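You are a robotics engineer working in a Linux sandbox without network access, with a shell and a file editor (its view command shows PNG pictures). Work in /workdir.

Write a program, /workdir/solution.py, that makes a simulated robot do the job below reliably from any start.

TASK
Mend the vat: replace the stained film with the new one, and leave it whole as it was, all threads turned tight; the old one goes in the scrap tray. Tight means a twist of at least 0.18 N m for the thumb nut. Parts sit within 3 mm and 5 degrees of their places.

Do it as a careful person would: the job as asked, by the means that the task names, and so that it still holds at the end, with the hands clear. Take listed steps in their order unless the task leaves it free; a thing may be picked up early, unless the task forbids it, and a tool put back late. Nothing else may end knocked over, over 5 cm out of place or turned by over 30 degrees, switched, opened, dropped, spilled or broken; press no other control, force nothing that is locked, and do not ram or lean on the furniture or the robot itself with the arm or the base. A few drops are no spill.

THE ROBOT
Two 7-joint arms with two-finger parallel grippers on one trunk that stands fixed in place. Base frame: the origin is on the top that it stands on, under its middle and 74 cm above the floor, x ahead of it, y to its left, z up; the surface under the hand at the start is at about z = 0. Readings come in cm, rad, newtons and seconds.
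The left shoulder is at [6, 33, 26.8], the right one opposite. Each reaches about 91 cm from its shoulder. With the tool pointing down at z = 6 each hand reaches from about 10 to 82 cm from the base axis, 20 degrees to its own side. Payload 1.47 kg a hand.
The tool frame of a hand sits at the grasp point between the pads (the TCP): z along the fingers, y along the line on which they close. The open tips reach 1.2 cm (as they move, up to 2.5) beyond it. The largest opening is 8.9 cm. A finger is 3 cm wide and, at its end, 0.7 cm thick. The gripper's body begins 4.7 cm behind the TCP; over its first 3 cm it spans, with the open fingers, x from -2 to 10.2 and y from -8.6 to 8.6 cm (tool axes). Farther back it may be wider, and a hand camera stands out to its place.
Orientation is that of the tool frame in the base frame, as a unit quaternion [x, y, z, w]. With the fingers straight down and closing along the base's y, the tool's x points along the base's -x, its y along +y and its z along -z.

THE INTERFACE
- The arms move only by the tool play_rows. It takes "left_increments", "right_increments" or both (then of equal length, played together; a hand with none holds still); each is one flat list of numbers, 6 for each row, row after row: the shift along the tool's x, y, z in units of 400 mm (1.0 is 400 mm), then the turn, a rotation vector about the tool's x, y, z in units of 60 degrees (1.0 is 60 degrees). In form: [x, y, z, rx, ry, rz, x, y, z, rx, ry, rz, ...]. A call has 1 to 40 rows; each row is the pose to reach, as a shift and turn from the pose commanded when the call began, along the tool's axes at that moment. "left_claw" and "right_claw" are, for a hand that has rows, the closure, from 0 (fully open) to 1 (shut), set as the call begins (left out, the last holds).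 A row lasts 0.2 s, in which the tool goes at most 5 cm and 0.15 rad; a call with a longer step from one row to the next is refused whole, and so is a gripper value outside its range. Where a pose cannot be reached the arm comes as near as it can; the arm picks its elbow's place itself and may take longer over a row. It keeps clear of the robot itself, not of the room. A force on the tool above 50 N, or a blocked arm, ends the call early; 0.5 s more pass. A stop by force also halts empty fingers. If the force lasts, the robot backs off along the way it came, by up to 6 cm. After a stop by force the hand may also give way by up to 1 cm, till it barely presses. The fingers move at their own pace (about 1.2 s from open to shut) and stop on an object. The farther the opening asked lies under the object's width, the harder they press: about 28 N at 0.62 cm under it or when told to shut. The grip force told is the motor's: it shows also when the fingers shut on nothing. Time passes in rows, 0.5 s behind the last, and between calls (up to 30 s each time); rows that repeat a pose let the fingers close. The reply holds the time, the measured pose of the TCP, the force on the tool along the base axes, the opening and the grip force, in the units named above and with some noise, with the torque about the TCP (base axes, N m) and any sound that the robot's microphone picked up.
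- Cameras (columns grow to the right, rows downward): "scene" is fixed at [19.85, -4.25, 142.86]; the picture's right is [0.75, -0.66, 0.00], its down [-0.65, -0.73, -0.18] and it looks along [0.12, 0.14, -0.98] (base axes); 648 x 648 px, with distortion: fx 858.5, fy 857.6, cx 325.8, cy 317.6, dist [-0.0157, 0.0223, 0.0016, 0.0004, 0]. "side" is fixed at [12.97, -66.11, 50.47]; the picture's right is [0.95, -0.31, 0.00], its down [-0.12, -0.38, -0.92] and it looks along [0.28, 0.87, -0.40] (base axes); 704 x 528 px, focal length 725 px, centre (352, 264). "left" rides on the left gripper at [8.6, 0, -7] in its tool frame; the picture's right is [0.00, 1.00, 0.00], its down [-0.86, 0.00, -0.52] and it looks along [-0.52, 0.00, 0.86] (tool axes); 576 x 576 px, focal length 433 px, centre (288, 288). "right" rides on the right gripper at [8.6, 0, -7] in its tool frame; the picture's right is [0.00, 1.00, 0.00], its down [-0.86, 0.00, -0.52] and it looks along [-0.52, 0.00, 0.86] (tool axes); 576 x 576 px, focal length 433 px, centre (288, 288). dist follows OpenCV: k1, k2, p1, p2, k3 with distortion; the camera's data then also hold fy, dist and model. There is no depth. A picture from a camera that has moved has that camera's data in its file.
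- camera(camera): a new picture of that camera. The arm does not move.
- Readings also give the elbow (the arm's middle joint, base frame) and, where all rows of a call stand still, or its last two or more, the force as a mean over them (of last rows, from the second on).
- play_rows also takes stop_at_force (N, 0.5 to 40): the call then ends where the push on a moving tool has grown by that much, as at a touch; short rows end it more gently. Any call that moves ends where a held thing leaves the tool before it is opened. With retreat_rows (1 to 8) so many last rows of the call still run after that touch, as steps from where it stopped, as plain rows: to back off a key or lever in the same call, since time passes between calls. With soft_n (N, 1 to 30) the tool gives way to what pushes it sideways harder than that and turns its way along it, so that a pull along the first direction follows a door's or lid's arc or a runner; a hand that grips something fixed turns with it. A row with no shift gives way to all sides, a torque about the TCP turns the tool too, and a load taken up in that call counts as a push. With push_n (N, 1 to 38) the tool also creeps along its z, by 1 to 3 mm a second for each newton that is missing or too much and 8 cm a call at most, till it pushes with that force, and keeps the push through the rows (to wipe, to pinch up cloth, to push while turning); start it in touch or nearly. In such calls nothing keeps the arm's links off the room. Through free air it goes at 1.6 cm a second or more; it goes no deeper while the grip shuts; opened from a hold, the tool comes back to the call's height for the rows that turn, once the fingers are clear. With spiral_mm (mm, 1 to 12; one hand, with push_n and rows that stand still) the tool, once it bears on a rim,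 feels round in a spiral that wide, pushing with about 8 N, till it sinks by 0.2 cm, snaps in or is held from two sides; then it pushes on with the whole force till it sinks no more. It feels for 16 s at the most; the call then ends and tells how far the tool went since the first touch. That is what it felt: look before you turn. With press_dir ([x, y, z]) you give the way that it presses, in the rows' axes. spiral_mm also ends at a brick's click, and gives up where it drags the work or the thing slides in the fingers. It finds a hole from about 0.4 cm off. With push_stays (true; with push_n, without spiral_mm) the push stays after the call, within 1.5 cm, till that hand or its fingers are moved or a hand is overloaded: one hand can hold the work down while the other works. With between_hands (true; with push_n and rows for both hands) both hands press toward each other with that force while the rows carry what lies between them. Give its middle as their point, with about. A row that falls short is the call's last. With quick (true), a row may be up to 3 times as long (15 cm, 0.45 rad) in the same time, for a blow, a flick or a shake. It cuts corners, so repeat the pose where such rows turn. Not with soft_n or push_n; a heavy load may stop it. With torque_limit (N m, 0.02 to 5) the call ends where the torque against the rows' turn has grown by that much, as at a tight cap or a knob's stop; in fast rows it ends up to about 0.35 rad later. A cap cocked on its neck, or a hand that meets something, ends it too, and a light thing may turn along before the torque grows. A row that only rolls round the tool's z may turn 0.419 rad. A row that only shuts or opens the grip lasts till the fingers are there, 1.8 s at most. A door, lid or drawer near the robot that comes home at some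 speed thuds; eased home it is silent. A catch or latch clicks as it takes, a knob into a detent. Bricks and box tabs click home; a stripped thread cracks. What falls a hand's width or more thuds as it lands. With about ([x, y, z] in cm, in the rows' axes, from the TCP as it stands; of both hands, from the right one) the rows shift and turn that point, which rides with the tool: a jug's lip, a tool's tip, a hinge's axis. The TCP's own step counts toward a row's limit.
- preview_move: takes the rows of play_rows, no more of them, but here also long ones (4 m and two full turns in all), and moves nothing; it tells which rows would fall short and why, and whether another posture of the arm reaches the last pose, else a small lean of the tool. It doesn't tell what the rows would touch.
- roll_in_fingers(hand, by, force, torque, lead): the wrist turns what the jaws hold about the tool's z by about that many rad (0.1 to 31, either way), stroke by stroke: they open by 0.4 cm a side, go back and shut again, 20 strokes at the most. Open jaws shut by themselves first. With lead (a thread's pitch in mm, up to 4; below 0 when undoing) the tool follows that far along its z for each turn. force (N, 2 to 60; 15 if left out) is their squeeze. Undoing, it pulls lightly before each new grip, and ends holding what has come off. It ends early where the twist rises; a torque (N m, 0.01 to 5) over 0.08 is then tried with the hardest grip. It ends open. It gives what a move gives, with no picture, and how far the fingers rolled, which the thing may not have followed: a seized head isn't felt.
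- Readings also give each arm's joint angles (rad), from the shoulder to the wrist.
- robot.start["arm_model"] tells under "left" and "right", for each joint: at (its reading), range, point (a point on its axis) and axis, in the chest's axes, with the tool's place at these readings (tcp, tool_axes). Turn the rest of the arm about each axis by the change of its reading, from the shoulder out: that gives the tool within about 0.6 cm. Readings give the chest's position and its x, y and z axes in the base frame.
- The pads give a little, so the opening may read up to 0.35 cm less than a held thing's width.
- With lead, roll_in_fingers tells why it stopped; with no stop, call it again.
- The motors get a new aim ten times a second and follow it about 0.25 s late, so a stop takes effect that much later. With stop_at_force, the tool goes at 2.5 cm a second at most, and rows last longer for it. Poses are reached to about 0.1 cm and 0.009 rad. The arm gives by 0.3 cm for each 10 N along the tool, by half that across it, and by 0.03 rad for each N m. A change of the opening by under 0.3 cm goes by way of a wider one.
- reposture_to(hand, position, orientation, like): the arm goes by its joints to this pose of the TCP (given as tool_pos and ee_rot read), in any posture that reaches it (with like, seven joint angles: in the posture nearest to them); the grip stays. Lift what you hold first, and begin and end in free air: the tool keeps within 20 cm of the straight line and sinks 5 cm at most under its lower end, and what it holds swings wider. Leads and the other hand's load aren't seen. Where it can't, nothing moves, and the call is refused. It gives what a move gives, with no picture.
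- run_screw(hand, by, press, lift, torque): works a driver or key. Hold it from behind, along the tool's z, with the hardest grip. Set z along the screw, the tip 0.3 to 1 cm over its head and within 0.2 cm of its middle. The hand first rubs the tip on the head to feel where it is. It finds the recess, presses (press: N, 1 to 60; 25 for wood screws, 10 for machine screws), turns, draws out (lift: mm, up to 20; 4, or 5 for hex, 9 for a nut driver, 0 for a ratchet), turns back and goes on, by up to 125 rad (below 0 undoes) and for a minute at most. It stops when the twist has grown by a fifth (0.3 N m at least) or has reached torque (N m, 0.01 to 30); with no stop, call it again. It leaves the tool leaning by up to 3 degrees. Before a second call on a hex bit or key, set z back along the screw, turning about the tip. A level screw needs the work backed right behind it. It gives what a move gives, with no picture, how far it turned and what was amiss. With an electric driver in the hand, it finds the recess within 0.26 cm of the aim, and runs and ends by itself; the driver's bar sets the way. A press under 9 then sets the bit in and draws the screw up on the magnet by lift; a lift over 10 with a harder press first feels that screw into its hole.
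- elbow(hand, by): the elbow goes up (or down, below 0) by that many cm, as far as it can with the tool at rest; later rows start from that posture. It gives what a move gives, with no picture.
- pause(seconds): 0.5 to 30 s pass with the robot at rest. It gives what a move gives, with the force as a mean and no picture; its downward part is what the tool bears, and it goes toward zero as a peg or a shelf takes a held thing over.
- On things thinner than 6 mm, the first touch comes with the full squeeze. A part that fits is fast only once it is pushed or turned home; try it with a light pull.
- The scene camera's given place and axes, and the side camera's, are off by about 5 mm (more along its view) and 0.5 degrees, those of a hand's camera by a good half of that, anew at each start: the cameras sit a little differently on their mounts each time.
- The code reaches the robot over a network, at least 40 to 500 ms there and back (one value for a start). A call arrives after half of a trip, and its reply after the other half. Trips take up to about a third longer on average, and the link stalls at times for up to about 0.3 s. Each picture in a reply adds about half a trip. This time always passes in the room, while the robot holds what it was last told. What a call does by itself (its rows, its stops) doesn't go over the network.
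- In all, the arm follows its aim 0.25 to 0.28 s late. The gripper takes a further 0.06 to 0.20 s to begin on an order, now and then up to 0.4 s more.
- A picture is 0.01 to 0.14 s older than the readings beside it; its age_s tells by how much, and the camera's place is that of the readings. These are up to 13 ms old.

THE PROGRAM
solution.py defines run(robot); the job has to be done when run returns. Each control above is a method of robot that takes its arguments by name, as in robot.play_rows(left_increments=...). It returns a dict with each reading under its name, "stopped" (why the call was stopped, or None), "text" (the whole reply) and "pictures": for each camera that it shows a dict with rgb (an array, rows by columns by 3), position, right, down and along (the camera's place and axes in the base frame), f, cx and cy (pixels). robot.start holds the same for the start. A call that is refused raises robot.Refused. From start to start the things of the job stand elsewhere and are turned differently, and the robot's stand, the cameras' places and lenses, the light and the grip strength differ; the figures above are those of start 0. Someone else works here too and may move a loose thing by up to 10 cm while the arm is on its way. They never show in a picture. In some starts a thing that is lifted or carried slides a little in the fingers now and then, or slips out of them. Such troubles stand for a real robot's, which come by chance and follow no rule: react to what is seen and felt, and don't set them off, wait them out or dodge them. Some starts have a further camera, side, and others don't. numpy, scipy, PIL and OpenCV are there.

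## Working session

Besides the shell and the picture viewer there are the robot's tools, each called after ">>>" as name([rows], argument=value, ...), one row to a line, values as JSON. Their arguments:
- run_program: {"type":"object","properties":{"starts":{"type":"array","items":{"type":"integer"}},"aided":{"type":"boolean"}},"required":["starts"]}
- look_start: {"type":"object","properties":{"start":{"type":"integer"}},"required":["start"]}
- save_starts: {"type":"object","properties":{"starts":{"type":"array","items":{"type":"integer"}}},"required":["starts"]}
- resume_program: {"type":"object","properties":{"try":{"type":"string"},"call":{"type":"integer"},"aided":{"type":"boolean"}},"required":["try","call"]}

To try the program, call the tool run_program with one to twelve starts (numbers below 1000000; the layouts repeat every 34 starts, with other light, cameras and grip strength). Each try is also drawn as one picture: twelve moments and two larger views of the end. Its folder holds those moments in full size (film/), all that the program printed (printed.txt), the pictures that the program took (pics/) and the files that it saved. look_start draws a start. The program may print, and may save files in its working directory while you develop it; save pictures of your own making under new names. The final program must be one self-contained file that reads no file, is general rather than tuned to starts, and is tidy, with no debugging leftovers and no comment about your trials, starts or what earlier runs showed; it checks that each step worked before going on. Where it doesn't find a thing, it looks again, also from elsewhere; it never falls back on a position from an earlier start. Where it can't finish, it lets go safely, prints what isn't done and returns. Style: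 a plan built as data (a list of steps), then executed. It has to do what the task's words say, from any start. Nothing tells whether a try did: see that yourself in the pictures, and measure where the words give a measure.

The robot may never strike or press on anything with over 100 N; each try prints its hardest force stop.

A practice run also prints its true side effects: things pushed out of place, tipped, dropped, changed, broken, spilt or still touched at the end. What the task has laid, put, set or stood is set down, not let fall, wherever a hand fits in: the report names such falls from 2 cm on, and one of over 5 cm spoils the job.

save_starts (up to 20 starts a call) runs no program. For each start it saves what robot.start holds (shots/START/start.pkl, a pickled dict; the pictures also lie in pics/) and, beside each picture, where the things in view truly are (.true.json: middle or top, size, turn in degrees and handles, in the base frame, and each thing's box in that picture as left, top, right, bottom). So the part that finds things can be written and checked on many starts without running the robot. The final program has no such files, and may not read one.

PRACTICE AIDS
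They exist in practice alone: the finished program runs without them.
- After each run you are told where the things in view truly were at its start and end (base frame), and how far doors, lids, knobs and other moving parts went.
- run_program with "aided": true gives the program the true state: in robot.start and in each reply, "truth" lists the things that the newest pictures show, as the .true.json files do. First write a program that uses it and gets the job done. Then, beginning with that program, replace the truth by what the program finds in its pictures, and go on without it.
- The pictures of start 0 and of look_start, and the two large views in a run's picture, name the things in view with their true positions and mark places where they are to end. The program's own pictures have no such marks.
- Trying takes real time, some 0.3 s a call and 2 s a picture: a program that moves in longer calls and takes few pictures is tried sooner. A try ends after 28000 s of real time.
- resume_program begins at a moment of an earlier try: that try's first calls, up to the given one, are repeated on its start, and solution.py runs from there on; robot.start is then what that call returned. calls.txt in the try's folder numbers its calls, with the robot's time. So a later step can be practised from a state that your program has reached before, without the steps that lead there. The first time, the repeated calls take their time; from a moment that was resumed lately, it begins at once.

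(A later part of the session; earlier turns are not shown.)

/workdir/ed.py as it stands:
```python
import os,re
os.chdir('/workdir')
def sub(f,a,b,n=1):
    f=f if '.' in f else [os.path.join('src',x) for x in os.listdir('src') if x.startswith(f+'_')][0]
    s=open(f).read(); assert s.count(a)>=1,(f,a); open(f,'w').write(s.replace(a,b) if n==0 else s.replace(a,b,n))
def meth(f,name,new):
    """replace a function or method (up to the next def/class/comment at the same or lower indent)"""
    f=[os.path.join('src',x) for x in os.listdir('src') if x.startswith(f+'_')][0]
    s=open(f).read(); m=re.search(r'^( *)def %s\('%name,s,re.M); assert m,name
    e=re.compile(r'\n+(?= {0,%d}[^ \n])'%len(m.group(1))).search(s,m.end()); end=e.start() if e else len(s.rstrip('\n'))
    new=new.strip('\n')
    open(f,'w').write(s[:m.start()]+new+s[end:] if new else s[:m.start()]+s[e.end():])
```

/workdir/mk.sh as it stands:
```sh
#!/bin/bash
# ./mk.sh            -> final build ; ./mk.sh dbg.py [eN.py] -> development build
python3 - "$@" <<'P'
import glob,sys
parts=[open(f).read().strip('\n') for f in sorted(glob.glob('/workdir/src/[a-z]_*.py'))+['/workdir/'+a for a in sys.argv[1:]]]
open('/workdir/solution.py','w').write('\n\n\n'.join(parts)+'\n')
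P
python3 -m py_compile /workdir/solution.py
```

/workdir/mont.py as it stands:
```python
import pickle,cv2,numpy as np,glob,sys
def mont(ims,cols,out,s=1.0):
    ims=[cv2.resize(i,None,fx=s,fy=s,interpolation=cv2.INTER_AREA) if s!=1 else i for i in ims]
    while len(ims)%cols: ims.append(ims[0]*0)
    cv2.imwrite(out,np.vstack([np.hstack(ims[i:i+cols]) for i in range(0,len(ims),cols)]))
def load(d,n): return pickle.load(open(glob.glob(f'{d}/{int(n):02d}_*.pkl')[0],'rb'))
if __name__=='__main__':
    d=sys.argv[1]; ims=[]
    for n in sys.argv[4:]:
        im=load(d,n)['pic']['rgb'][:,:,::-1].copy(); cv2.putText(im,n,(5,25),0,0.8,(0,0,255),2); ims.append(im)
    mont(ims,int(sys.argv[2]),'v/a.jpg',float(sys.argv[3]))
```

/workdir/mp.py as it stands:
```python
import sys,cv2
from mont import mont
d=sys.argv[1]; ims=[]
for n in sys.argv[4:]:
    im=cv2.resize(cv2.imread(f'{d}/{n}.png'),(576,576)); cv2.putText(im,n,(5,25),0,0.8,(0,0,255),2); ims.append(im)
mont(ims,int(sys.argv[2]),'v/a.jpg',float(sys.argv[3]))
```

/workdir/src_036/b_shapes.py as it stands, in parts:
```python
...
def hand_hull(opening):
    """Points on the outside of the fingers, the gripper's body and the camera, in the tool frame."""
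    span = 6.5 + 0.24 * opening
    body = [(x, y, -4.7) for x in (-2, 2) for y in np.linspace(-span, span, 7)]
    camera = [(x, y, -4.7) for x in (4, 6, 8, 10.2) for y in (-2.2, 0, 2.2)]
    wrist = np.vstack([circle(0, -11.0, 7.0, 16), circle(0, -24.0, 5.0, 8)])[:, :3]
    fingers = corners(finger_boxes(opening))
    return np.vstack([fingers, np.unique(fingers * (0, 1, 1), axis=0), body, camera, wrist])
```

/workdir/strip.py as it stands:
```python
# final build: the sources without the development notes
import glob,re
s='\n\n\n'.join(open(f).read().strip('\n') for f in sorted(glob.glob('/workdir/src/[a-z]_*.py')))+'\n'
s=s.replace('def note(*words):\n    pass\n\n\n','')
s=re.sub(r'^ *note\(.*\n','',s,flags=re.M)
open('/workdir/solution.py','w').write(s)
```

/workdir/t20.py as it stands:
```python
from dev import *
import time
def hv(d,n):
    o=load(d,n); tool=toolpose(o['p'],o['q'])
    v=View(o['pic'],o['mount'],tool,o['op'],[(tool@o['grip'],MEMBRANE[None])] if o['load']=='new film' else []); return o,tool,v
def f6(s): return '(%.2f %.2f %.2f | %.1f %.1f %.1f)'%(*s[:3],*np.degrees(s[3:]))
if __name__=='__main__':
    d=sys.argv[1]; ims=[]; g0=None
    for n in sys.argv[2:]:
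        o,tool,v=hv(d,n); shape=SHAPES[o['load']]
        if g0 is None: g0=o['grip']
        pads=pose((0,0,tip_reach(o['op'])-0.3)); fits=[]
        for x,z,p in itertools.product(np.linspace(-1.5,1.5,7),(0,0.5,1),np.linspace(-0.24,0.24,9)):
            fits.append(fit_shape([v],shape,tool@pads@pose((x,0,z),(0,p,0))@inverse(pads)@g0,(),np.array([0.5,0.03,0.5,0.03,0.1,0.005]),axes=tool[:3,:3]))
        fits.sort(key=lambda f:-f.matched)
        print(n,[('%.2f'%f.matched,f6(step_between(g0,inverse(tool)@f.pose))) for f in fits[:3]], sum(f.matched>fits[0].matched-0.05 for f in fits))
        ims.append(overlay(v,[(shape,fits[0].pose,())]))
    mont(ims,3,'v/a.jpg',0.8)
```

View /workdir/v/a.jpg

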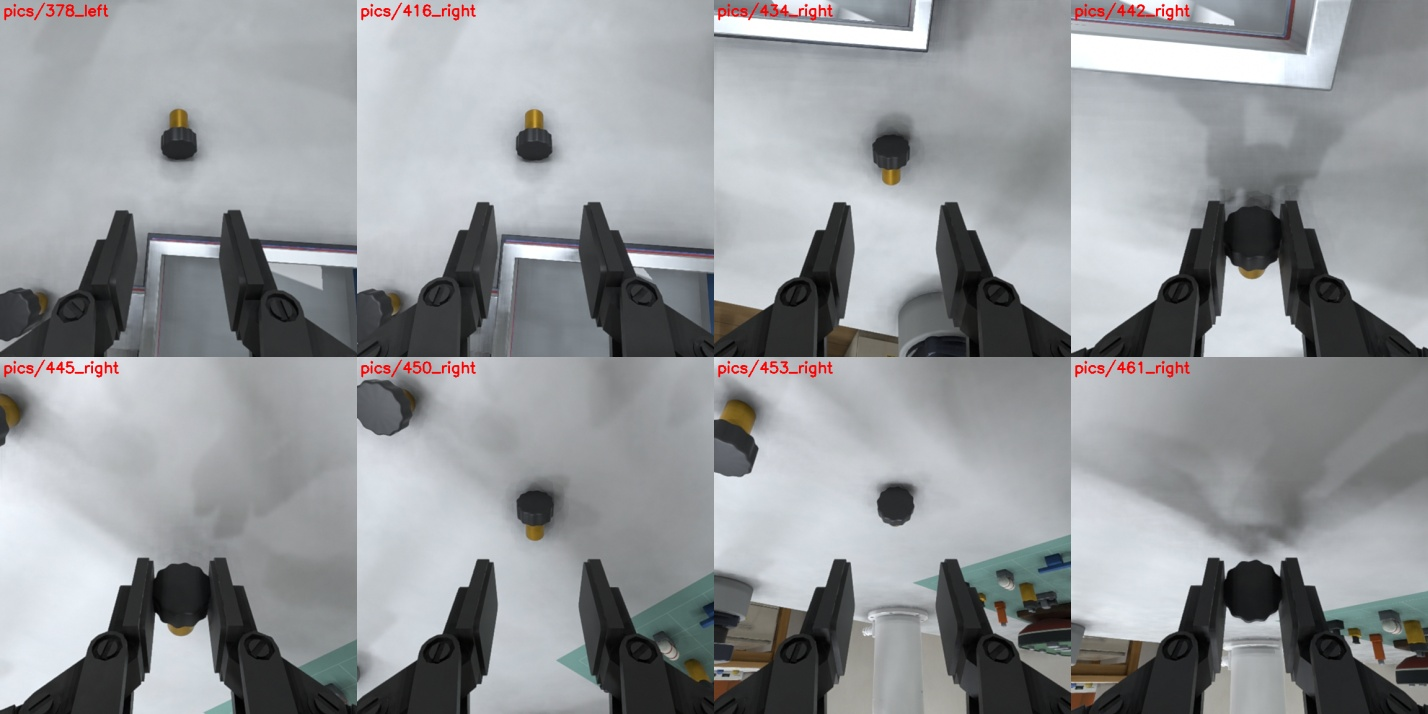

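```bash
cd /workdir && for s in 162 167 168; do echo == $s; paste <(ls runs/036_start$s/pics | grep png | tail -n +5 | sed 's/.png//') <(grep camera runs/036_start$s/calls.txt | awk '{print $2}') | awk '{printf "%s@%d ", $1,$2}' | sed 's/_right/R/g; s/_left/L/g'; echo; done
```

```text
== 162
005R@7 012L@17 015L@21 022R@29 026R@48 030R@53 033R@57 037R@67 041R@79 047R@95 066R@120 070R@126 123R@218 126R@222 132R@231 135R@235 182R@324 185R@328 191R@336 194R@342 203R@355 206R@361 212R@372 215R@377 224R@391 227R@399 232R@411 236R@414 239R@418 246R@431 250R@438 255R@450 258R@454 266R@465 269R@470 281R@500 284R@505 293R@517 296R@525 310R@557 313R@562 321R@574 324R@579 336R@605 339R@611 349R@628 352R@631 365R@648 368R@652 411R@747 415R@753 422R@764 425R@767 471R@861 474R@865 493R@887 496R@892 515R@914 518R@917 535R@942 538R@946 541R@948 544R@952 
== 167
005R@7 013L@19 017L@23 023R@32 027R@54 031R@59 035R@70 039R@75 043R@81 049R@100 070R@129 074R@136 122R@230 126R@242 132R@253 135R@257 182R@353 186R@359 191R@369 194R@373 203R@388 207R@393 212R@405 215R@409 224R@425 227R@432 233R@445 236R@449 239R@454 249R@471 252R@481 258R@493 261R@499 268R@511 271R@517 282R@549 286R@556 297R@574 300R@582 310R@609 313R@612 321R@625 324R@630 331R@651 335R@657 347R@678 350R@686 359R@701 362R@706 367R@716 372R@726 376R@734 381R@745 384R@753 392R@767 395R@771 401R@782 404R@789 411R@804 414R@809 420R@818 423R@825 431R@840 434R@845 477R@944 480R@949 493R@968 496R@972 539R@1075 542R@1080 559R@1103 562R@1109 585R@1140 588R@1144 602R@1169 605R@1175 608R@1178 611R@1182 
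== 168
005R@6 012L@16 015L@19 021R@26 025R@51 029R@55 033R@63 037R@73 041R@77 045R@85 089R@160 094R@167 100R@175 103R@179 149R@259 152R@262 158R@270 161R@275 169R@286 172R@290 178R@300 181R@303 191R@316 194R@321 199R@331 203R@334 206R@337 217R@352 220R@359 227R@371 230R@377 233R@380 236R@384 239R@389 243R@392 246R@397 255R@409 259R@415 274R@447 277R@450 287R@462 290R@467 296R@485 304R@502 307R@505 316R@516 319R@520 331R@547 334R@551 342R@561 345R@564 386R@647 389R@651 398R@663 401R@665 444R@752 447R@762 464R@781 467R@785 487R@806 490R@810 505R@829 508R@833 512R@835 515R@838 
```

```bash
cd /workdir && python3 mp.py runs 6 0.42 036_start162/pics/{339,349,352,365}_right 036_start168/pics/{191,194,199,203,206,217,220,227,230,233}_right 036_start167/pics/{350,359,362,367,372,376,381,384,392,395,401,404,411,414,420,423}_right; python3 - <<'P'
import cv2,sys
sys.path.insert(0,'/workdir')
from mont import mont
L=[(162,n) for n in (339,349,352,365)]+[(168,n) for n in (191,194,199,203,206,217,220,227)]+[(167,n) for n in (350,359,362,367,372,376,381,384,392,395,401,404)]
ims=[]
for s,n in L:
    im=cv2.imread(f'/workdir/runs/036_start{s}/pics/{n:03d}_right.png'); cv2.putText(im,f'{s}:{n}',(5,40),0,1.4,(0,0,255),3); ims.append(im)
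mont(ims,6,'/workdir/v/a.jpg',0.42)
P
```

```text
(no output)
```

View /workdir/v/a.jpg

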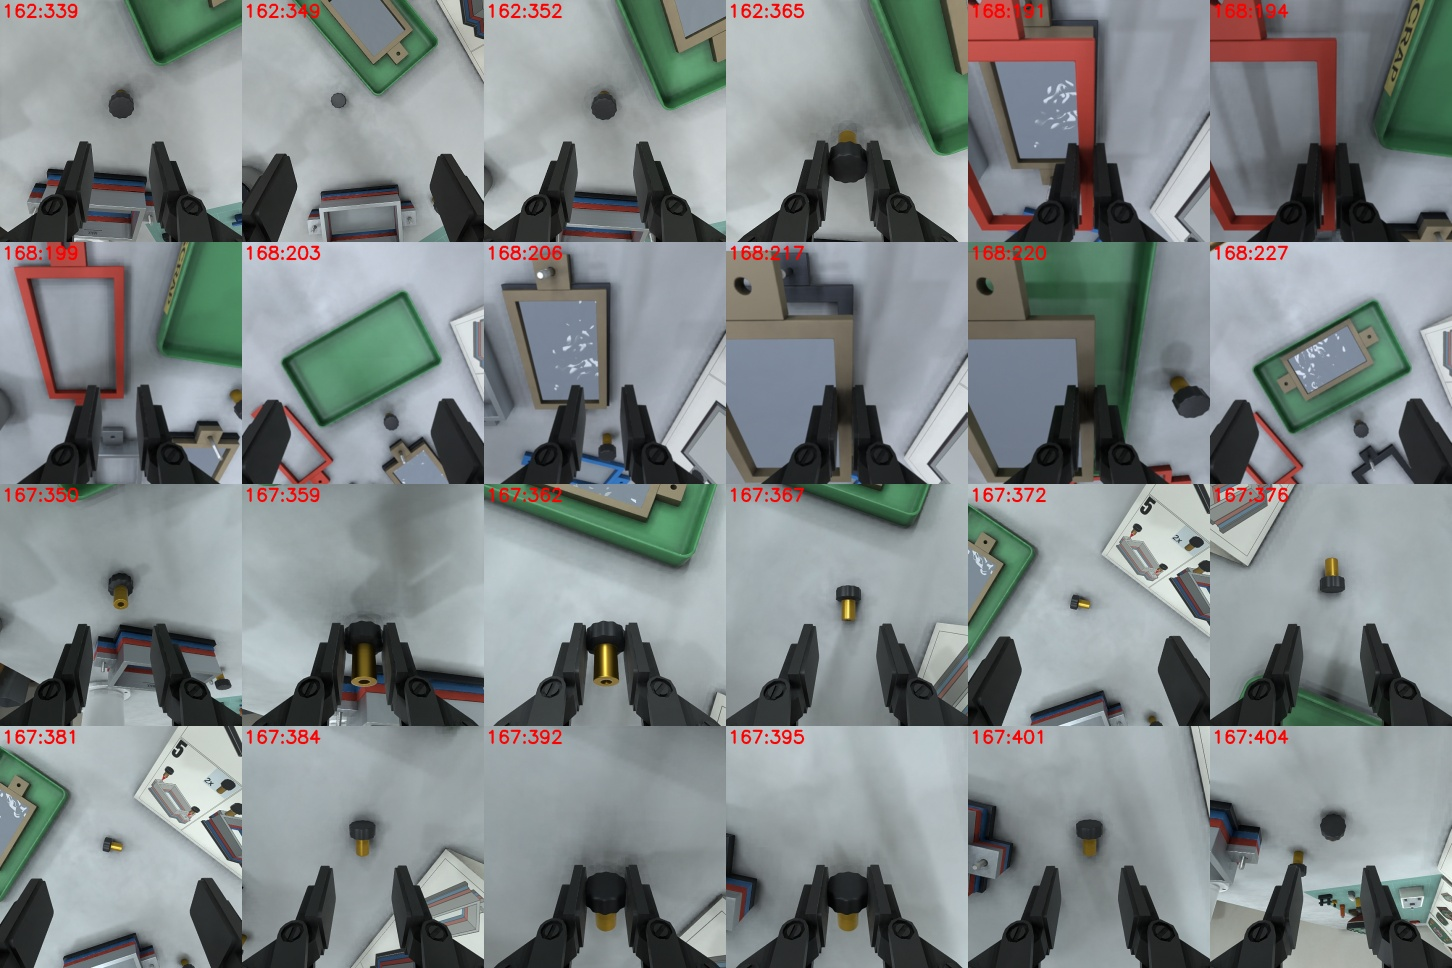

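```bash
cd /workdir && cat t31.py | head -70; echo ----; cat t32.py | head -60; echo ---; cat e16.py
```

```text
# Monte Carlo: can a shifted part still be taken to its seat?
from t20 import *
import random
class R:
    class Refused(Exception): pass
def offjob(d,step):
    n=int(d.split('start')[1])%34
    r=R(); r.start=pickle.load(open('shots/%d/start.pkl'%n,'rb')); j=Job(r)
    L=open(d+'/log.txt').read().split('\n')
    i=L.index('STEP '+step); pic=next(re.match(r'\s*\[pic (\d+)',l).group(1) for l in L[i:] if re.match(r'\s*\[pic (\d+)',l))
    first=load(d,5); j.room.poses=dict(first['poses']); j.room.read_floor([hv(d,k)[2] for k in (1,2,3,4)])
    o=load(d,pic); j.room.poses=dict(o['poses']); j.room.pile=list(o['pile']); j.active=j.hands[o['hand']]
    for h in j.hands.values(): h.mount=np.eye(4)
    return j
class Done(Exception): pass
def shift(j,name,rng,fall):
    room=j.room; T0=room.poses[name]; spare=room.spare_room({},without=[name]); h=j.hands['right']
    for _ in range(200):
        a=rng.uniform(0,7); T=shifted(T0,rng.uniform(3,11 if fall else 10)*heading(a))
        T=T@flat(0,0,0,rng.uniform(0,7))@ON_SIDE if fall else T@flat(0,0,0,rng.uniform(-.1,.1))
        P=apply(T,SHAPES[name].hull)
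        own=np.min([np.hypot(*(P[:,:2]-hh.base[:2]).T).min() for hh in j.hands.values()])
        if on_floor(spare,P).min()>0.4 and own>7 and np.hypot(*P[:,:2].T).min()>5.2: return T
if __name__=='__main__':
  rng=np.random.default_rng(0); kind=sys.argv[1]; stat=[]
  for d in sorted(glob.glob('runs/03[34]_start*')):
    for step,name in {'nut':[('screw on the first nut','first nut'),('screw on the second nut','second nut')],'frame':[('put on the new film','new film'),('put on the seal','seal'),('put on the wall','wall')]}[kind.replace('fallen','nut')]:
        try: j=offjob(d,step)
        except ValueError: continue
        if name not in j.room.poses: continue
        T0=j.room.poses[name]; out=[]
        for k in range(int(sys.argv[2])):
            j.room.poses[name]=T0; T=shift(j,name,rng,kind=='fallen')
            if T is None: continue
            j.room.poses[name]=T; res=[]
            def transfer(nm,targets): res.append(j.grasp_chooser(nm)(targets)[0]); raise Done
            j.transfer=transfer
            targets=like_poses(name,j.room.seat(name))[:1 if name in('seal','wall') else 16]
            try:
                if kind=='fallen': j.stand_up(name)
                j.bring_within_reach(name,targets); c=j.grasp_chooser(name)(targets)[0]; tag=''
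            except Done: c=res[0]; tag='v'
            except Trouble: c=np.inf; tag=''
            stat.append(c); out.append('%s%.0f'%(tag,c)+('@%.0f,%.0f'%tuple(T[:2,3]) if c>70 else ''))
        print(d[14:],name,'%.0f,%.0f'%tuple(T0[:2,3]),' '.join(out),flush=True)
  stat=np.array(stat); print(len(stat),'inf',np.mean(stat==np.inf),'>70',np.mean(stat>70))
----
# Monte Carlo: the whole chain of standing a nut up, with ideal transfers
from t31 import *
rng=np.random.default_rng(int(sys.argv[1])); stat=[]
for d in sorted(glob.glob('runs/03[34]_start*'))[int(sys.argv[1])::2]:
    L=open(d+'/log.txt').read()
    for step,name in [('take off the second nut','first nut'),('screw on the first nut','first nut')]:
        j=offjob(d,step)
        if 'take' in step:
            m=re.search(r'booked \{(.*)\}',L).group(1)
            j.booked={a.strip():flat(float(x),float(y),0,np.radians(float(w))) for a,x,y,w in re.findall(r'([a-z ]+) <(\S+) (\S+) \S+ y(\S+) ',m)}
        T0=j.room.poses[name]; out=[]
        for rest in (ON_HEAD,ON_SIDE):
            j.room.poses[name]=T0; T=shift(j,name,rng,True)
            j.room.poses[name]=T@inverse(ON_SIDE)@rest; res=[]
            def transfer(nm,targets):
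                c,h,g=j.grasp_chooser(nm)(targets); res.append(c)
                _,t=j.best_target(h,nm,inverse(g),targets,j.room.heights(0.4,without=[*j.room.pile,nm])); j.active=h
                j.room.poses[nm]=t@inverse(TIPPING)@ON_SIDE if abs(tilt_of(t)-2.15)<.01 else t
            j.transfer=transfer
            try: j.stand_up(name); ok=''
            except Trouble: ok=' FAIL@%.0f,%.0f'%tuple(T[:2,3])
            out.append('/'.join('%.0f'%c for c in res)+ok)
        print(d[14:],step[:4],' | '.join(out),flush=True)
---
# one nut off, dropped, taken from end to end, stood up, screwed on
def drop(job, name, where, z, pitch):
    h, _ = job.fetch(name, like_poses(name, where))
    tool = pointing_down((*where[:2, 3], z + 4.8), bearing(where[:3, 3] - h.base) + 1.0, pitch)
    travel(h, job.room, tool)
    h.set_opening(4.5); h.set_opening(1.0)
    job.recover()
def drops(job, name, k):
    rng = np.random.default_rng(k + int(job.home[0, 3] * 100))
    spots = [s for s in itertools.islice(free_spots(job.room, name, job.room.poses['foot'][:3, 3] + (5, 0, 0), {}), 16) if job.active.distance(s) > 25]
    where = spots[rng.integers(len(spots))]
    if job.active.load is None and not fallen(job.room.pose(name)) and k not in _DONE:
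        _DONE.append(k)
        drop(job, name, where, 4.0, rng.uniform(0.1, 0.6))
    _FORCE[0] = k
_FORCE = [None]
_grasps = grasps
def grasps(name, T, loose):
    g = _grasps(name, T, loose)
    if name in NUTS and _FORCE[0] is not None and fallen(T) and not on_head(T):
        want = (0.0, 0.26, -0.26, 0.52)[_FORCE[0]]
        return [(a, 60 * abs(pitch_of(T @ a) - want)) for a, c in g if abs(a[2, 1]) > 0.7]
    return g
_sd = Job.set_down
def _set_down(self, hand, target):
    if abs(hand.grip[1, 2]) > 0.7: _FORCE[0] = None; note('END-TO-END')
    _sd(self, hand, target)
Job.set_down = _set_down
_DONE = []
PLAN = PLAN[:3] + [s for k in range(4) for s in (('drop', drops, (NUTS[0], k)), ('stand', Job.stand_up, (NUTS[0],)))] + [PLAN[11], PLAN[14]]
```

```bash
cd /workdir && export OMP_NUM_THREADS=1 && head -5 t20.py && ./mk.sh && (python3 t32.py 0 > v/mc_old0.txt 2>&1 & python3 t32.py 1 > v/mc_old1.txt 2>&1; wait) ; python3 - <<'P'
from ed import *
sub('b','''    camera = [(x, y, -4.7) for x in (4, 6, 8, 10.2) for y in (-2.2, 0, 2.2)]
''','''    back = [(-2.8, y, z) for y in np.linspace(-4.5, 4.5, 5) for z in (-4.7, -6.2, -7.7)]
    camera = [(x, y, -4.7) for x in (4, 6, 8, 10.2) for y in (-2.2, 0, 2.2)]
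''')
sub('b','body, camera, wrist])','body, back, camera, wrist])')
P
./mk.sh && (python3 t32.py 0 > v/mc_new0.txt 2>&1 & python3 t32.py 1 > v/mc_new1.txt 2>&1; wait); for k in 0 1; do diff v/mc_old$k.txt v/mc_new$k.txt; done; grep -c FAIL v/mc_*.txt; wc -l v/mc_*.txt
```

```text
from dev import *
import time
def hv(d,n):
    o=load(d,n); tool=toolpose(o['p'],o['q'])
    v=View(o['pic'],o['mount'],tool,o['op'],[(tool@o['grip'],MEMBRANE[None])] if o['load']=='new film' else []); return o,tool,v
5c5
< 139 take 3/7 | 11/5
---
> 139 take 3/7 | 12/5
9c9
< 143 take 4/7 | 24/8
---
> 143 take 4/7 | 31/8
16c16
< 149 scre  FAIL@11,22 | 16/8
---
> 149 scre  FAIL@11,22 | 119/8
v/mc_new0.txt:2
v/mc_new1.txt:1
v/mc_old0.txt:2
v/mc_old1.txt:1
  24 v/mc_new0.txt
  24 v/mc_new1.txt
  24 v/mc_old0.txt
  24 v/mc_old1.txt
  96 total
```

```bash
cd /workdir && grep FAIL v/mc_new*.txt; python3 strip.py && python3 -m py_compile solution.py && awk 'length>120 {print FILENAME": "FNR": "length}' solution.py; diff solution.py solution_036.py; cp -r src src_037; cp solution.py solution_037.py
```

```text
v/mc_new0.txt:135 scre 9/7 |  FAIL@13,19
v/mc_new0.txt:149 scre  FAIL@11,22 | 119/8
v/mc_new1.txt:136 take  FAIL@4,-16 | 1/8
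319d318
<     back = [(-2.8, y, z) for y in np.linspace(-4.5, 4.5, 5) for z in (-4.7, -6.2, -7.7)]
323c322
<     return np.vstack([fingers, np.unique(fingers * (0, 1, 1), axis=0), body, back, camera, wrist])
---
>     return np.vstack([fingers, np.unique(fingers * (0, 1, 1), axis=0), body, camera, wrist])
```

>>> run_program(starts=[171,172,173,174,175,176,177,178,179,180,181,182])

```text
start 171: the program ran to its end; ended at 953 s after 481 calls; force stops 0; side effects: none; picture: runs/037_start171/film.png
truly, at the start (base frame, cm): vat foot middle [22.7, -10.2, 2.5], turned -124.0 degrees; new film middle [29.3, -40.0, 0.5], turned -4.0 degrees; seal frame middle [22.7, -10.2, 2.2], turned -124.0 degrees; vat wall middle [22.7, -10.2, 4.0], turned -124.0 degrees; thumb nut middle [27.7, -2.7, 5.3], turned -124.0 degrees; thumb nut middle [17.6, -17.6, 5.3], turned -124.0 degrees; stained film middle [22.7, -10.2, 1.4], turned -124.0 degrees; scrap tray top [34.6, 14.5, 0.4], turned 0.0 degrees; vat leaflet middle [53.1, -24.5, 13.3], turned -95.0 degrees; scrap tray middle [34.6, 14.5, 1.3], turned 0.0 degrees; radar scanner middle [39.4, -54.5, 0.8], turned -93.0 degrees; life raft middle [33.1, -55.5, 1.1], turned -92.0 degrees; towing post middle [25.6, -55.5, 1.4], turned -86.0 degrees; deckhouse middle [47.1, -63.0, 1.7], turned -91.0 degrees; smoke stack middle [33.1, -62.5, 2.0], turned -81.0 degrees; crane jib middle [39.7, -62.7, 1.2], turned -92.0 degrees
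truly, at the end (base frame, cm): vat foot middle [22.7, -10.3, 2.5], turned -124.0 degrees; new film middle [22.7, -10.3, 1.3], turned 55.0 degrees; seal frame middle [22.7, -10.3, 2.2], turned -125.0 degrees; vat wall middle [22.6, -10.3, 4.0], turned -125.0 degrees; thumb nut middle [27.8, -2.9, 5.3], turned 4.0 degrees; thumb nut middle [17.6, -17.7, 5.3], turned -118.0 degrees; stained film middle [34.5, 15.6, 0.9], turned -179.0 degrees; scrap tray top [34.6, 14.5, 0.4], turned 0.0 degrees; vent cap middle [28.3, 52.0, 1.3], turned -90.0 degrees; towing post middle [25.6, -55.5, 1.4], turned -86.0 degrees; bollard middle [25.6, -62.5, 1.0], turned -102.0 degrees; life raft middle [33.1, -55.5, 1.1], turned -92.0 degrees; charcoal cartridge middle [36.8, 58.0, 2.9], turned -90.0 degrees; smoke stack middle [33.1, -62.5, 2.0], turned -81.0 degrees; crane post middle [25.6, -69.5, 2.2], turned -101.0 degrees; radar scanner middle [39.4, -54.5, 0.8], turned -93.0 degrees
put on the new film: the right hand met something on its way down
The vat is mended.

start 172: the program ran to its end; ended at 972 s after 510 calls; force stops 0; side effects: none; picture: runs/037_start172/film.png
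truly, at the start (base frame, cm): vat foot middle [15.9, -15.1, 2.5], turned -41.0 degrees; new film middle [34.4, -38.8, 0.5], turned 14.0 degrees; seal frame middle [15.9, -15.1, 2.2], turned -41.0 degrees; vat wall middle [15.9, -15.1, 4.0], turned -41.0 degrees; thumb nut middle [9.1, -9.1, 5.3], turned -41.0 degrees; thumb nut middle [22.7, -21.0, 5.3], turned -41.0 degrees; stained film middle [15.9, -15.1, 1.4], turned -41.0 degrees; scrap tray top [34.6, 14.5, 0.4], turned 0.0 degrees; vat leaflet middle [62.1, -5.9, 13.3], turned -94.0 degrees; radar scanner middle [39.4, -54.5, 0.8], turned -93.0 degrees; scrap tray middle [34.6, 14.5, 1.3], turned 0.0 degrees; life raft middle [33.1, -55.5, 1.1], turned -92.0 degrees; smoke stack middle [33.1, -62.5, 2.0], turned -81.0 degrees; deckhouse middle [47.1, -63.0, 1.7], turned -91.0 degrees; crane jib middle [39.7, -62.7, 1.2], turned -92.0 degrees; towing post middle [25.6, -55.5, 1.4], turned -86.0 degrees
truly, at the end (base frame, cm): vat foot middle [16.0, -15.0, 2.5], turned -41.0 degrees; new film middle [16.0, -15.1, 1.3], turned -41.0 degrees; seal frame middle [16.0, -15.1, 2.2], turned -41.0 degrees; vat wall middle [16.0, -15.1, 4.0], turned -41.0 degrees; thumb nut middle [9.2, -9.1, 5.3], turned -23.0 degrees; thumb nut middle [22.8, -21.0, 5.3], turned 164.0 degrees; stained film middle [34.5, 15.4, 0.9], turned -179.0 degrees; scrap tray top [34.6, 14.5, 0.4], turned 0.0 degrees; battery pack middle [18.8, 52.0, 1.1], turned -101.0 degrees; vent cap middle [28.3, 52.0, 1.3], turned -90.0 degrees; towing post middle [25.6, -55.5, 1.4], turned -86.0 degrees; life raft middle [33.1, -55.5, 1.1], turned -92.0 degrees; bollard middle [25.6, -62.5, 1.0], turned -102.0 degrees; charcoal cartridge middle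 [36.8, 58.0, 2.9], turned -90.0 degrees; smoke stack middle [33.1, -62.5, 2.0], turned -81.0 degrees; crane post middle [25.6, -69.5, 2.2], turned -101.0 degrees
lay the stained film in the scrap tray: the stained film has left the fingers
The vat is mended.

start 173: the program ran to its end; ended at 987 s after 469 calls; force stops 0; side effects: none; picture: runs/037_start173/film.png
truly, at the start (base frame, cm): vat foot middle [20.8, -14.4, 2.5], turned -110.0 degrees; new film middle [33.7, -43.0, 0.5], turned 11.0 degrees; seal frame middle [20.8, -14.4, 2.2], turned -110.0 degrees; vat wall middle [20.8, -14.4, 4.0], turned -110.0 degrees; thumb nut middle [23.8, -6.0, 5.3], turned -110.0 degrees; thumb nut middle [17.7, -22.9, 5.3], turned -110.0 degrees; stained film middle [20.8, -14.4, 1.4], turned -110.0 degrees; scrap tray top [34.6, 9.5, 0.4], turned 0.0 degrees; vat leaflet middle [56.8, -21.7, 13.3], turned -92.0 degrees; radar scanner middle [39.4, -59.5, 0.8], turned -93.0 degrees; scrap tray middle [34.6, 9.5, 1.3], turned 0.0 degrees; life raft middle [33.1, -60.5, 1.1], turned -92.0 degrees; towing post middle [25.6, -60.5, 1.4], turned -86.0 degrees; smoke stack middle [33.1, -67.5, 2.0], turned -81.0 degrees; deckhouse middle [47.1, -68.0, 1.7], turned -91.0 degrees; crane jib middle [39.7, -67.7, 1.2], turned -92.0 degrees
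truly, at the end (base frame, cm): vat foot middle [20.6, -14.5, 2.5], turned -110.0 degrees; new film middle [20.7, -14.5, 1.3], turned 70.0 degrees; seal frame middle [20.7, -14.5, 2.2], turned -110.0 degrees; vat wall middle [20.6, -14.4, 4.0], turned -110.0 degrees; thumb nut middle [23.7, -6.0, 5.3], turned 69.0 degrees; thumb nut middle [17.5, -22.9, 5.3], turned -65.0 degrees; stained film middle [34.7, 10.7, 0.9], turned 180.0 degrees; scrap tray top [34.6, 9.5, 0.4], turned 0.0 degrees; vent cap middle [28.3, 47.0, 1.3], turned -90.0 degrees; battery pack middle [18.8, 47.0, 1.1], turned -101.0 degrees; towing post middle [25.6, -60.5, 1.4], turned -86.0 degrees; life raft middle [33.1, -60.5, 1.1], turned -92.0 degrees; bollard middle [25.6, -67.5, 1.0], turned -102.0 degrees; smoke stack middle [33.1, -67.5, 2.0], turned -81.0 degrees; radar scanner middle [39.4, -59.5, 0.8], turned -93.0 degrees; crane post middle [25.6, -74.5, 2.2], turned -101.0 degrees
The vat is mended.

start 174: the program ran to its end; ended at 943 s after 528 calls; force stops 0; side effects: none; picture: runs/037_start174/film.png
truly, at the start (base frame, cm): vat foot middle [21.2, -10.2, 2.5], turned -113.0 degrees; new film middle [29.8, -30.2, 0.5], turned 10.0 degrees; seal frame middle [21.2, -10.2, 2.2], turned -113.0 degrees; vat wall middle [21.2, -10.2, 4.0], turned -113.0 degrees; thumb nut middle [24.7, -1.9, 5.3], turned -113.0 degrees; thumb nut middle [17.6, -18.5, 5.3], turned -113.0 degrees; stained film middle [21.2, -10.2, 1.4], turned -113.0 degrees; scrap tray top [24.6, 14.5, 0.4], turned 0.0 degrees; vat leaflet middle [53.3, -17.2, 13.3], turned -88.0 degrees; scrap tray middle [24.6, 14.5, 1.3], turned 0.0 degrees
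truly, at the end (base frame, cm): vat foot middle [21.1, -10.2, 2.5], turned -113.0 degrees; new film middle [21.1, -10.2, 1.3], turned 67.0 degrees; seal frame middle [21.2, -10.2, 2.2], turned -113.0 degrees; vat wall middle [21.1, -10.2, 4.0], turned -113.0 degrees; thumb nut middle [24.6, -1.9, 5.3], turned -9.0 degrees; thumb nut middle [17.6, -18.5, 5.3], turned 164.0 degrees; stained film middle [24.5, 15.5, 0.9], turned 180.0 degrees; scrap tray top [24.6, 14.5, 0.4], turned 0.0 degrees; charcoal cartridge middle [26.8, 58.0, 2.9], turned -90.0 degrees; vent cap middle [18.3, 52.0, 1.3], turned -90.0 degrees; life raft middle [23.1, -55.5, 1.1], turned -92.0 degrees; towing post middle [15.6, -55.5, 1.4], turned -86.0 degrees; smoke stack middle [23.1, -62.5, 2.0], turned -81.0 degrees; radar scanner middle [29.4, -54.5, 0.8], turned -93.0 degrees; battery pack middle [8.8, 52.0, 1.1], turned -101.0 degrees; bollard middle [15.6, -62.5, 1.0], turned -102.0 degrees
screw on the second nut: the fingers did not close on the second nut
The vat is mended.

start 175: the program ran to its end; ended at 902 s after 449 calls; force stops 0; side effects: none; picture: runs/037_start175/film.png
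truly, at the start (base frame, cm): vat foot middle [31.8, 1.9, 2.5], turned -110.0 degrees; new film middle [21.8, -18.9, 0.5], turned -14.0 degrees; seal frame middle [31.8, 1.9, 2.2], turned -110.0 degrees; vat wall middle [31.8, 1.9, 4.0], turned -110.0 degrees; thumb nut middle [34.9, 10.4, 5.3], turned -110.0 degrees; thumb nut middle [28.8, -6.6, 5.3], turned -110.0 degrees; stained film middle [31.8, 1.9, 1.4], turned -110.0 degrees; scrap tray top [34.6, 24.5, 0.4], turned 0.0 degrees; vat leaflet middle [58.8, -8.6, 13.3], turned -86.0 degrees; scrap tray middle [34.6, 24.5, 1.3], turned 0.0 degrees; charcoal cartridge middle [36.8, 68.0, 2.9], turned -90.0 degrees; vent cap middle [28.3, 62.0, 1.3], turned -90.0 degrees
truly, at the end (base frame, cm): vat foot middle [31.9, 2.0, 2.5], turned -110.0 degrees; new film middle [31.9, 2.0, 1.3], turned 70.0 degrees; seal frame middle [31.9, 1.9, 2.2], turned -110.0 degrees; vat wall middle [31.9, 1.9, 4.0], turned -110.0 degrees; thumb nut middle [35.0, 10.4, 5.3], turned -102.0 degrees; thumb nut middle [28.9, -6.5, 5.3], turned 170.0 degrees; stained film middle [34.2, 25.5, 0.9], turned -179.0 degrees; scrap tray top [34.6, 24.5, 0.4], turned 0.0 degrees; crane post middle [25.6, -59.5, 2.2], turned -101.0 degrees; bollard middle [25.6, -52.5, 1.0], turned -102.0 degrees; towing post middle [25.6, -45.5, 1.4], turned -86.0 degrees; vent cap middle [28.3, 62.0, 1.3], turned -90.0 degrees; battery pack middle [18.8, 62.0, 1.1], turned -101.0 degrees; smoke stack middle [33.1, -52.5, 2.0], turned -81.0 degrees; life raft middle [33.1, -45.5, 1.1], turned -92.0 degrees; crane jib middle [39.7, -52.7, 1.2], turned -92.0 degrees
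The vat is mended.

start 176: the program ran to its end; ended at 973 s after 469 calls; force stops 0; side effects: none; picture: runs/037_start176/film.png
truly, at the start (base frame, cm): vat foot middle [16.1, -6.0, 2.5], turned -73.0 degrees; new film middle [38.6, -31.4, 0.5], turned 11.0 degrees; seal frame middle [16.1, -6.0, 2.2], turned -73.0 degrees; vat wall middle [16.1, -6.0, 4.0], turned -73.0 degrees; thumb nut middle [13.5, 2.6, 5.3], turned -73.0 degrees; thumb nut middle [18.8, -14.6, 5.3], turned -73.0 degrees; stained film middle [16.1, -6.0, 1.4], turned -73.0 degrees; scrap tray top [34.6, 19.5, 0.4], turned 0.0 degrees; scrap tray middle [34.6, 19.5, 1.3], turned 0.0 degrees; vat leaflet middle [62.1, -10.6, 13.3], turned -90.0 degrees
truly, at the end (base frame, cm): vat foot middle [16.1, -6.1, 2.5], turned -73.0 degrees; new film middle [16.1, -6.1, 1.3], turned -74.0 degrees; seal frame middle [16.1, -6.1, 2.2], turned -74.0 degrees; vat wall middle [16.1, -6.1, 4.0], turned -74.0 degrees; thumb nut middle [13.5, 2.6, 5.3], turned -54.0 degrees; thumb nut middle [18.7, -14.7, 5.3], turned 44.0 degrees; stained film middle [34.3, 20.5, 0.9], turned 180.0 degrees; scrap tray top [34.6, 19.5, 0.4], turned 0.0 degrees; towing post middle [25.6, -50.5, 1.4], turned -86.0 degrees; vent cap middle [28.3, 57.0, 1.3], turned -90.0 degrees; battery pack middle [18.8, 57.0, 1.1], turned -101.0 degrees; bollard middle [25.6, -57.5, 1.0], turned -102.0 degrees; smoke stack middle [33.1, -57.5, 2.0], turned -81.0 degrees; crane post middle [25.6, -64.5, 2.2], turned -101.0 degrees; life raft middle [33.1, -50.5, 1.1], turned -92.0 degrees; charcoal cartridge middle [36.8, 63.0, 2.9], turned -90.0 degrees
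The vat is mended.

start 177: the program ran to its end; ended at 927 s after 477 calls; force stops 0; side effects: none; picture: runs/037_start177/film.png
truly, at the start (base frame, cm): vat foot middle [21.2, -7.4, 2.5], turned -83.0 degrees; new film middle [24.0, -36.9, 0.5], turned 9.0 degrees; seal frame middle [21.2, -7.4, 2.2], turned -83.0 degrees; vat wall middle [21.2, -7.4, 4.0], turned -83.0 degrees; thumb nut middle [20.0, 1.5, 5.3], turned -83.0 degrees; thumb nut middle [22.3, -16.3, 5.3], turned -83.0 degrees; stained film middle [21.2, -7.4, 1.4], turned -83.0 degrees; scrap tray top [34.6, 14.5, 0.4], turned 0.0 degrees; vat leaflet middle [58.3, -19.2, 13.3], turned -80.0 degrees; scrap tray middle [34.6, 14.5, 1.3], turned 0.0 degrees; radar scanner middle [39.4, -54.5, 0.8], turned -93.0 degrees; life raft middle [33.1, -55.5, 1.1], turned -92.0 degrees
truly, at the end (base frame, cm): vat foot middle [21.2, -7.4, 2.5], turned -83.0 degrees; new film middle [21.2, -7.4, 1.3], turned 97.0 degrees; seal frame middle [21.2, -7.3, 2.2], turned -83.0 degrees; vat wall middle [21.1, -7.4, 4.0], turned -83.0 degrees; thumb nut middle [20.1, 1.6, 5.3], turned 38.0 degrees; thumb nut middle [22.3, -16.3, 5.3], turned -61.0 degrees; stained film middle [34.4, 15.5, 0.9], turned 180.0 degrees; scrap tray top [34.6, 14.5, 0.4], turned 0.0 degrees; towing post middle [25.6, -55.5, 1.4], turned -86.0 degrees; life raft middle [33.1, -55.5, 1.1], turned -92.0 degrees; radar scanner middle [39.4, -54.5, 0.8], turned -93.0 degrees; crane jib middle [39.7, -62.7, 1.2], turned -92.0 degrees; deckhouse middle [47.1, -63.0, 1.7], turned -91.0 degrees
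put on the new film: the fingers did not close on the new film
The vat is mended.

start 178: the program ran to its end; ended at 943 s after 498 calls; force stops 0; side effects: none; picture: runs/037_start178/film.png
truly, at the start (base frame, cm): vat foot middle [26.0, -16.6, 2.5], turned -125.0 degrees; new film middle [22.4, -42.1, 0.5], turned 10.0 degrees; seal frame middle [26.0, -16.6, 2.2], turned -125.0 degrees; vat wall middle [26.0, -16.6, 4.0], turned -125.0 degrees; thumb nut middle [31.1, -9.2, 5.3], turned -125.0 degrees; thumb nut middle [20.9, -24.0, 5.3], turned -125.0 degrees; stained film middle [26.0, -16.6, 1.4], turned -125.0 degrees; scrap tray top [24.6, 14.5, 0.4], turned 0.0 degrees; vat leaflet middle [50.4, -12.6, 13.3], turned -93.0 degrees; radar scanner middle [29.4, -54.5, 0.8], turned -93.0 degrees; scrap tray middle [24.6, 14.5, 1.3], turned 0.0 degrees; deckhouse middle [37.1, -63.0, 1.7], turned -91.0 degrees; life raft middle [23.1, -55.5, 1.1], turned -92.0 degrees; crane jib middle [29.7, -62.7, 1.2], turned -92.0 degrees; smoke stack middle [23.1, -62.5, 2.0], turned -81.0 degrees; tug leaflet middle [53.0, -72.0, 13.3], turned -90.0 degrees
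truly, at the end (base frame, cm): vat foot middle [26.0, -16.6, 2.5], turned -125.0 degrees; new film middle [25.9, -16.6, 1.3], turned 55.0 degrees; seal frame middle [26.0, -16.6, 2.2], turned -125.0 degrees; vat wall middle [26.0, -16.6, 4.0], turned -125.0 degrees; thumb nut middle [31.1, -9.2, 5.3], turned 175.0 degrees; thumb nut middle [20.8, -23.9, 5.3], turned 44.0 degrees; stained film middle [24.4, 13.1, 0.9], turned 0.0 degrees; scrap tray top [24.6, 14.5, 0.4], turned 0.0 degrees; life raft middle [23.1, -55.5, 1.1], turned -92.0 degrees; towing post middle [15.6, -55.5, 1.4], turned -86.0 degrees; smoke stack middle [23.1, -62.5, 2.0], turned -81.0 degrees; radar scanner middle [29.4, -54.5, 0.8], turned -93.0 degrees; bollard middle [15.6, -62.5, 1.0], turned -102.0 degrees; crane jib middle [29.7, -62.7, 1.2], turned -92.0 degrees; crane post middle [15.6, -69.5, 2.2], turned -101.0 degrees; anchor windlass middle [23.1, -69.5, 1.2], turned -89.0 degrees
The vat is mended.

start 179: the program ran to its end; ended at 858 s after 477 calls; force stops 0; side effects: none; picture: runs/037_start179/film.png
truly, at the start (base frame, cm): vat foot middle [18.9, -10.9, 2.5], turned -78.0 degrees; new film middle [31.8, -22.1, 0.5], turned 29.0 degrees; seal frame middle [18.9, -10.9, 2.2], turned -78.0 degrees; vat wall middle [18.9, -10.9, 4.0], turned -78.0 degrees; thumb nut middle [17.0, -2.1, 5.3], turned -78.0 degrees; thumb nut middle [20.8, -19.7, 5.3], turned -78.0 degrees; stained film middle [18.9, -10.9, 1.4], turned -78.0 degrees; scrap tray top [34.6, 24.5, 0.4], turned 0.0 degrees; vat leaflet middle [59.7, -8.7, 13.3], turned -88.0 degrees; scrap tray middle [34.6, 24.5, 1.3], turned 0.0 degrees; radar scanner middle [39.4, -44.5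, 0.8], turned -93.0 degrees; life raft middle [33.1, -45.5, 1.1], turned -92.0 degrees; towing post middle [25.6, -45.5, 1.4], turned -86.0 degrees; smoke stack middle [33.1, -52.5, 2.0], turned -81.0 degrees; deckhouse middle [47.1, -53.0, 1.7], turned -91.0 degrees; bollard middle [25.6, -52.5, 1.0], turned -102.0 degrees
truly, at the end (base frame, cm): vat foot middle [18.9, -10.9, 2.5], turned -78.0 degrees; new film middle [18.9, -10.9, 1.3], turned -78.0 degrees; seal frame middle [18.9, -11.0, 2.2], turned -78.0 degrees; vat wall middle [18.9, -10.9, 4.0], turned -78.0 degrees; thumb nut middle [17.0, -2.1, 5.3], turned -151.0 degrees; thumb nut middle [20.8, -19.7, 5.3], turned -48.0 degrees; stained film middle [34.1, 23.6, 0.9], turned 0.0 degrees; scrap tray top [34.6, 24.5, 0.4], turned 0.0 degrees; crane post middle [25.6, -59.5, 2.2], turned -101.0 degrees; bollard middle [25.6, -52.5, 1.0], turned -102.0 degrees; towing post middle [25.6, -45.5, 1.4], turned -86.0 degrees; smoke stack middle [33.1, -52.5, 2.0], turned -81.0 degrees; vent cap middle [28.3, 62.0, 1.3], turned -90.0 degrees; battery pack middle [18.8, 62.0, 1.1], turned -101.0 degrees; life raft middle [33.1, -45.5, 1.1], turned -92.0 degrees; crane jib middle [39.7, -52.7, 1.2], turned -92.0 degrees
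screw on the second nut: the second nut is in the hand that turns it less well
The vat is mended.

start 180: the program ran to its end; ended at 835 s after 458 calls; force stops 0; side effects: none; picture: runs/037_start180/film.png
truly, at the start (base frame, cm): vat foot middle [22.0, -17.7, 2.5], turned -115.0 degrees; new film middle [34.0, -39.6, 0.5], turned 12.0 degrees; seal frame middle [22.0, -17.7, 2.2], turned -115.0 degrees; vat wall middle [22.0, -17.7, 4.0], turned -115.0 degrees; thumb nut middle [25.7, -9.6, 5.3], turned -115.0 degrees; thumb nut middle [18.2, -25.9, 5.3], turned -115.0 degrees; stained film middle [22.0, -17.7, 1.4], turned -115.0 degrees; scrap tray top [34.6, 14.5, 0.4], turned 0.0 degrees; radar scanner middle [39.4, -54.5, 0.8], turned -93.0 degrees; life raft middle [33.1, -55.5, 1.1], turned -92.0 degrees; vat leaflet middle [59.1, -21.5, 13.3], turned -91.0 degrees; towing post middle [25.6, -55.5, 1.4], turned -86.0 degrees; smoke stack middle [33.1, -62.5, 2.0], turned -81.0 degrees; crane jib middle [39.7, -62.7, 1.2], turned -92.0 degrees; deckhouse middle [47.1, -63.0, 1.7], turned -91.0 degrees; bollard middle [25.6, -62.5, 1.0], turned -102.0 degrees
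truly, at the end (base frame, cm): vat foot middle [21.9, -17.7, 2.5], turned -115.0 degrees; new film middle [21.9, -17.7, 1.3], turned 65.0 degrees; seal frame middle [21.9, -17.6, 2.2], turned -115.0 degrees; vat wall middle [21.9, -17.7, 4.0], turned -115.0 degrees; thumb nut middle [25.7, -9.5, 5.3], turned -85.0 degrees; thumb nut middle [18.1, -25.8, 5.3], turned -109.0 degrees; stained film middle [34.5, 15.5, 0.9], turned -180.0 degrees; scrap tray top [34.6, 14.5, 0.4], turned 0.0 degrees; battery pack middle [18.8, 52.0, 1.1], turned -101.0 degrees; vent cap middle [28.3, 52.0, 1.3], turned -90.0 degrees; towing post middle [25.6, -55.5, 1.4], turned -86.0 degrees; life raft middle [33.1, -55.5, 1.1], turned -92.0 degrees; bollard middle [25.6, -62.5, 1.0], turned -102.0 degrees; charcoal cartridge middle [36.8, 58.0, 2.9], turned -90.0 degrees; smoke stack middle [33.1, -62.5, 2.0], turned -81.0 degrees; crane post middle [25.6, -69.5, 2.2], turned -101.0 degrees
The vat is mended.

start 181: the program ran to its end; ended at 793 s after 439 calls; force stops 0; side effects: none; picture: runs/037_start181/film.png
truly, at the start (base frame, cm): vat foot middle [21.3, -6.9, 2.5], turned -143.0 degrees; new film middle [24.9, -34.5, 0.5], turned -1.0 degrees; seal frame middle [21.3, -6.9, 2.2], turned -143.0 degrees; vat wall middle [21.3, -6.9, 4.0], turned -143.0 degrees; thumb nut middle [28.4, -1.5, 5.3], turned -143.0 degrees; thumb nut middle [14.1, -12.4, 5.3], turned -143.0 degrees; stained film middle [21.3, -6.9, 1.4], turned -143.0 degrees; scrap tray top [34.6, 14.5, 0.4], turned 0.0 degrees; vat leaflet middle [57.5, -22.6, 13.3], turned -72.0 degrees; scrap tray middle [34.6, 14.5, 1.3], turned 0.0 degrees; radar scanner middle [39.4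, -54.5, 0.8], turned -93.0 degrees
truly, at the end (base frame, cm): vat foot middle [21.4, -7.0, 2.5], turned -142.0 degrees; new film middle [21.3, -7.1, 1.3], turned 38.0 degrees; seal frame middle [21.3, -7.1, 2.2], turned -142.0 degrees; vat wall middle [21.4, -7.0, 4.0], turned -142.0 degrees; thumb nut middle [28.4, -1.4, 5.3], turned -7.0 degrees; thumb nut middle [14.3, -12.6, 5.3], turned -124.0 degrees; stained film middle [34.3, 15.5, 0.9], turned -180.0 degrees; scrap tray top [34.6, 14.5, 0.4], turned 0.0 degrees; battery pack middle [18.8, 52.0, 1.1], turned -101.0 degrees; vent cap middle [28.3, 52.0, 1.3], turned -90.0 degrees; towing post middle [25.6, -55.5, 1.4], turned -86.0 degrees; life raft middle [33.1, -55.5, 1.1], turned -92.0 degrees; charcoal cartridge middle [36.8, 58.0, 2.9], turned -90.0 degrees; radar scanner middle [39.4, -54.5, 0.8], turned -93.0 degrees; filter chassis middle [26.8, 73.0, 1.1], turned -90.0 degrees; deckhouse middle [47.1, -63.0, 1.7], turned -91.0 degrees
The vat is mended.

start 182: the program ran to its end; ended at 835 s after 440 calls; force stops 0; side effects: none; picture: runs/037_start182/film.png
truly, at the start (base frame, cm): vat foot middle [23.7, -9.4, 2.5], turned -50.0 degrees; new film middle [39.5, -41.1, 0.5], turned -4.0 degrees; seal frame middle [23.7, -9.4, 2.2], turned -50.0 degrees; vat wall middle [23.7, -9.4, 4.0], turned -50.0 degrees; thumb nut middle [17.9, -2.5, 5.3], turned -50.0 degrees; thumb nut middle [29.4, -16.3, 5.3], turned -50.0 degrees; stained film middle [23.7, -9.4, 1.4], turned -50.0 degrees; scrap tray top [34.6, 14.5, 0.4], turned 0.0 degrees; scrap tray middle [34.6, 14.5, 1.3], turned 0.0 degrees; vat leaflet middle [62.5, -6.6, 13.3], turned -91.0 degrees
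truly, at the end (base frame, cm): vat foot middle [23.7, -9.4, 2.5], turned -51.0 degrees; new film middle [23.6, -9.4, 1.3], turned 129.0 degrees; seal frame middle [23.7, -9.4, 2.2], turned -51.0 degrees; vat wall middle [23.7, -9.3, 4.0], turned -50.0 degrees; thumb nut middle [17.9, -2.4, 5.3], turned 10.0 degrees; thumb nut middle [29.4, -16.3, 5.3], turned -90.0 degrees; stained film middle [34.3, 15.6, 0.9], turned 180.0 degrees; scrap tray top [34.6, 14.5, 0.4], turned 0.0 degrees; towing post middle [25.6, -55.5, 1.4], turned -86.0 degrees; life raft middle [33.1, -55.5, 1.1], turned -92.0 degrees; bollard middle [25.6, -62.5, 1.0], turned -102.0 degrees; smoke stack middle [33.1, -62.5, 2.0], turned -81.0 degrees; crane post middle [25.6, -69.5, 2.2], turned -101.0 degrees; radar scanner middle [39.4, -54.5, 0.8], turned -93.0 degrees; anchor windlass middle [33.1, -69.5, 1.2], turned -89.0 degrees; crane jib middle [39.7, -62.7, 1.2], turned -92.0 degrees
The vat is mended.
```

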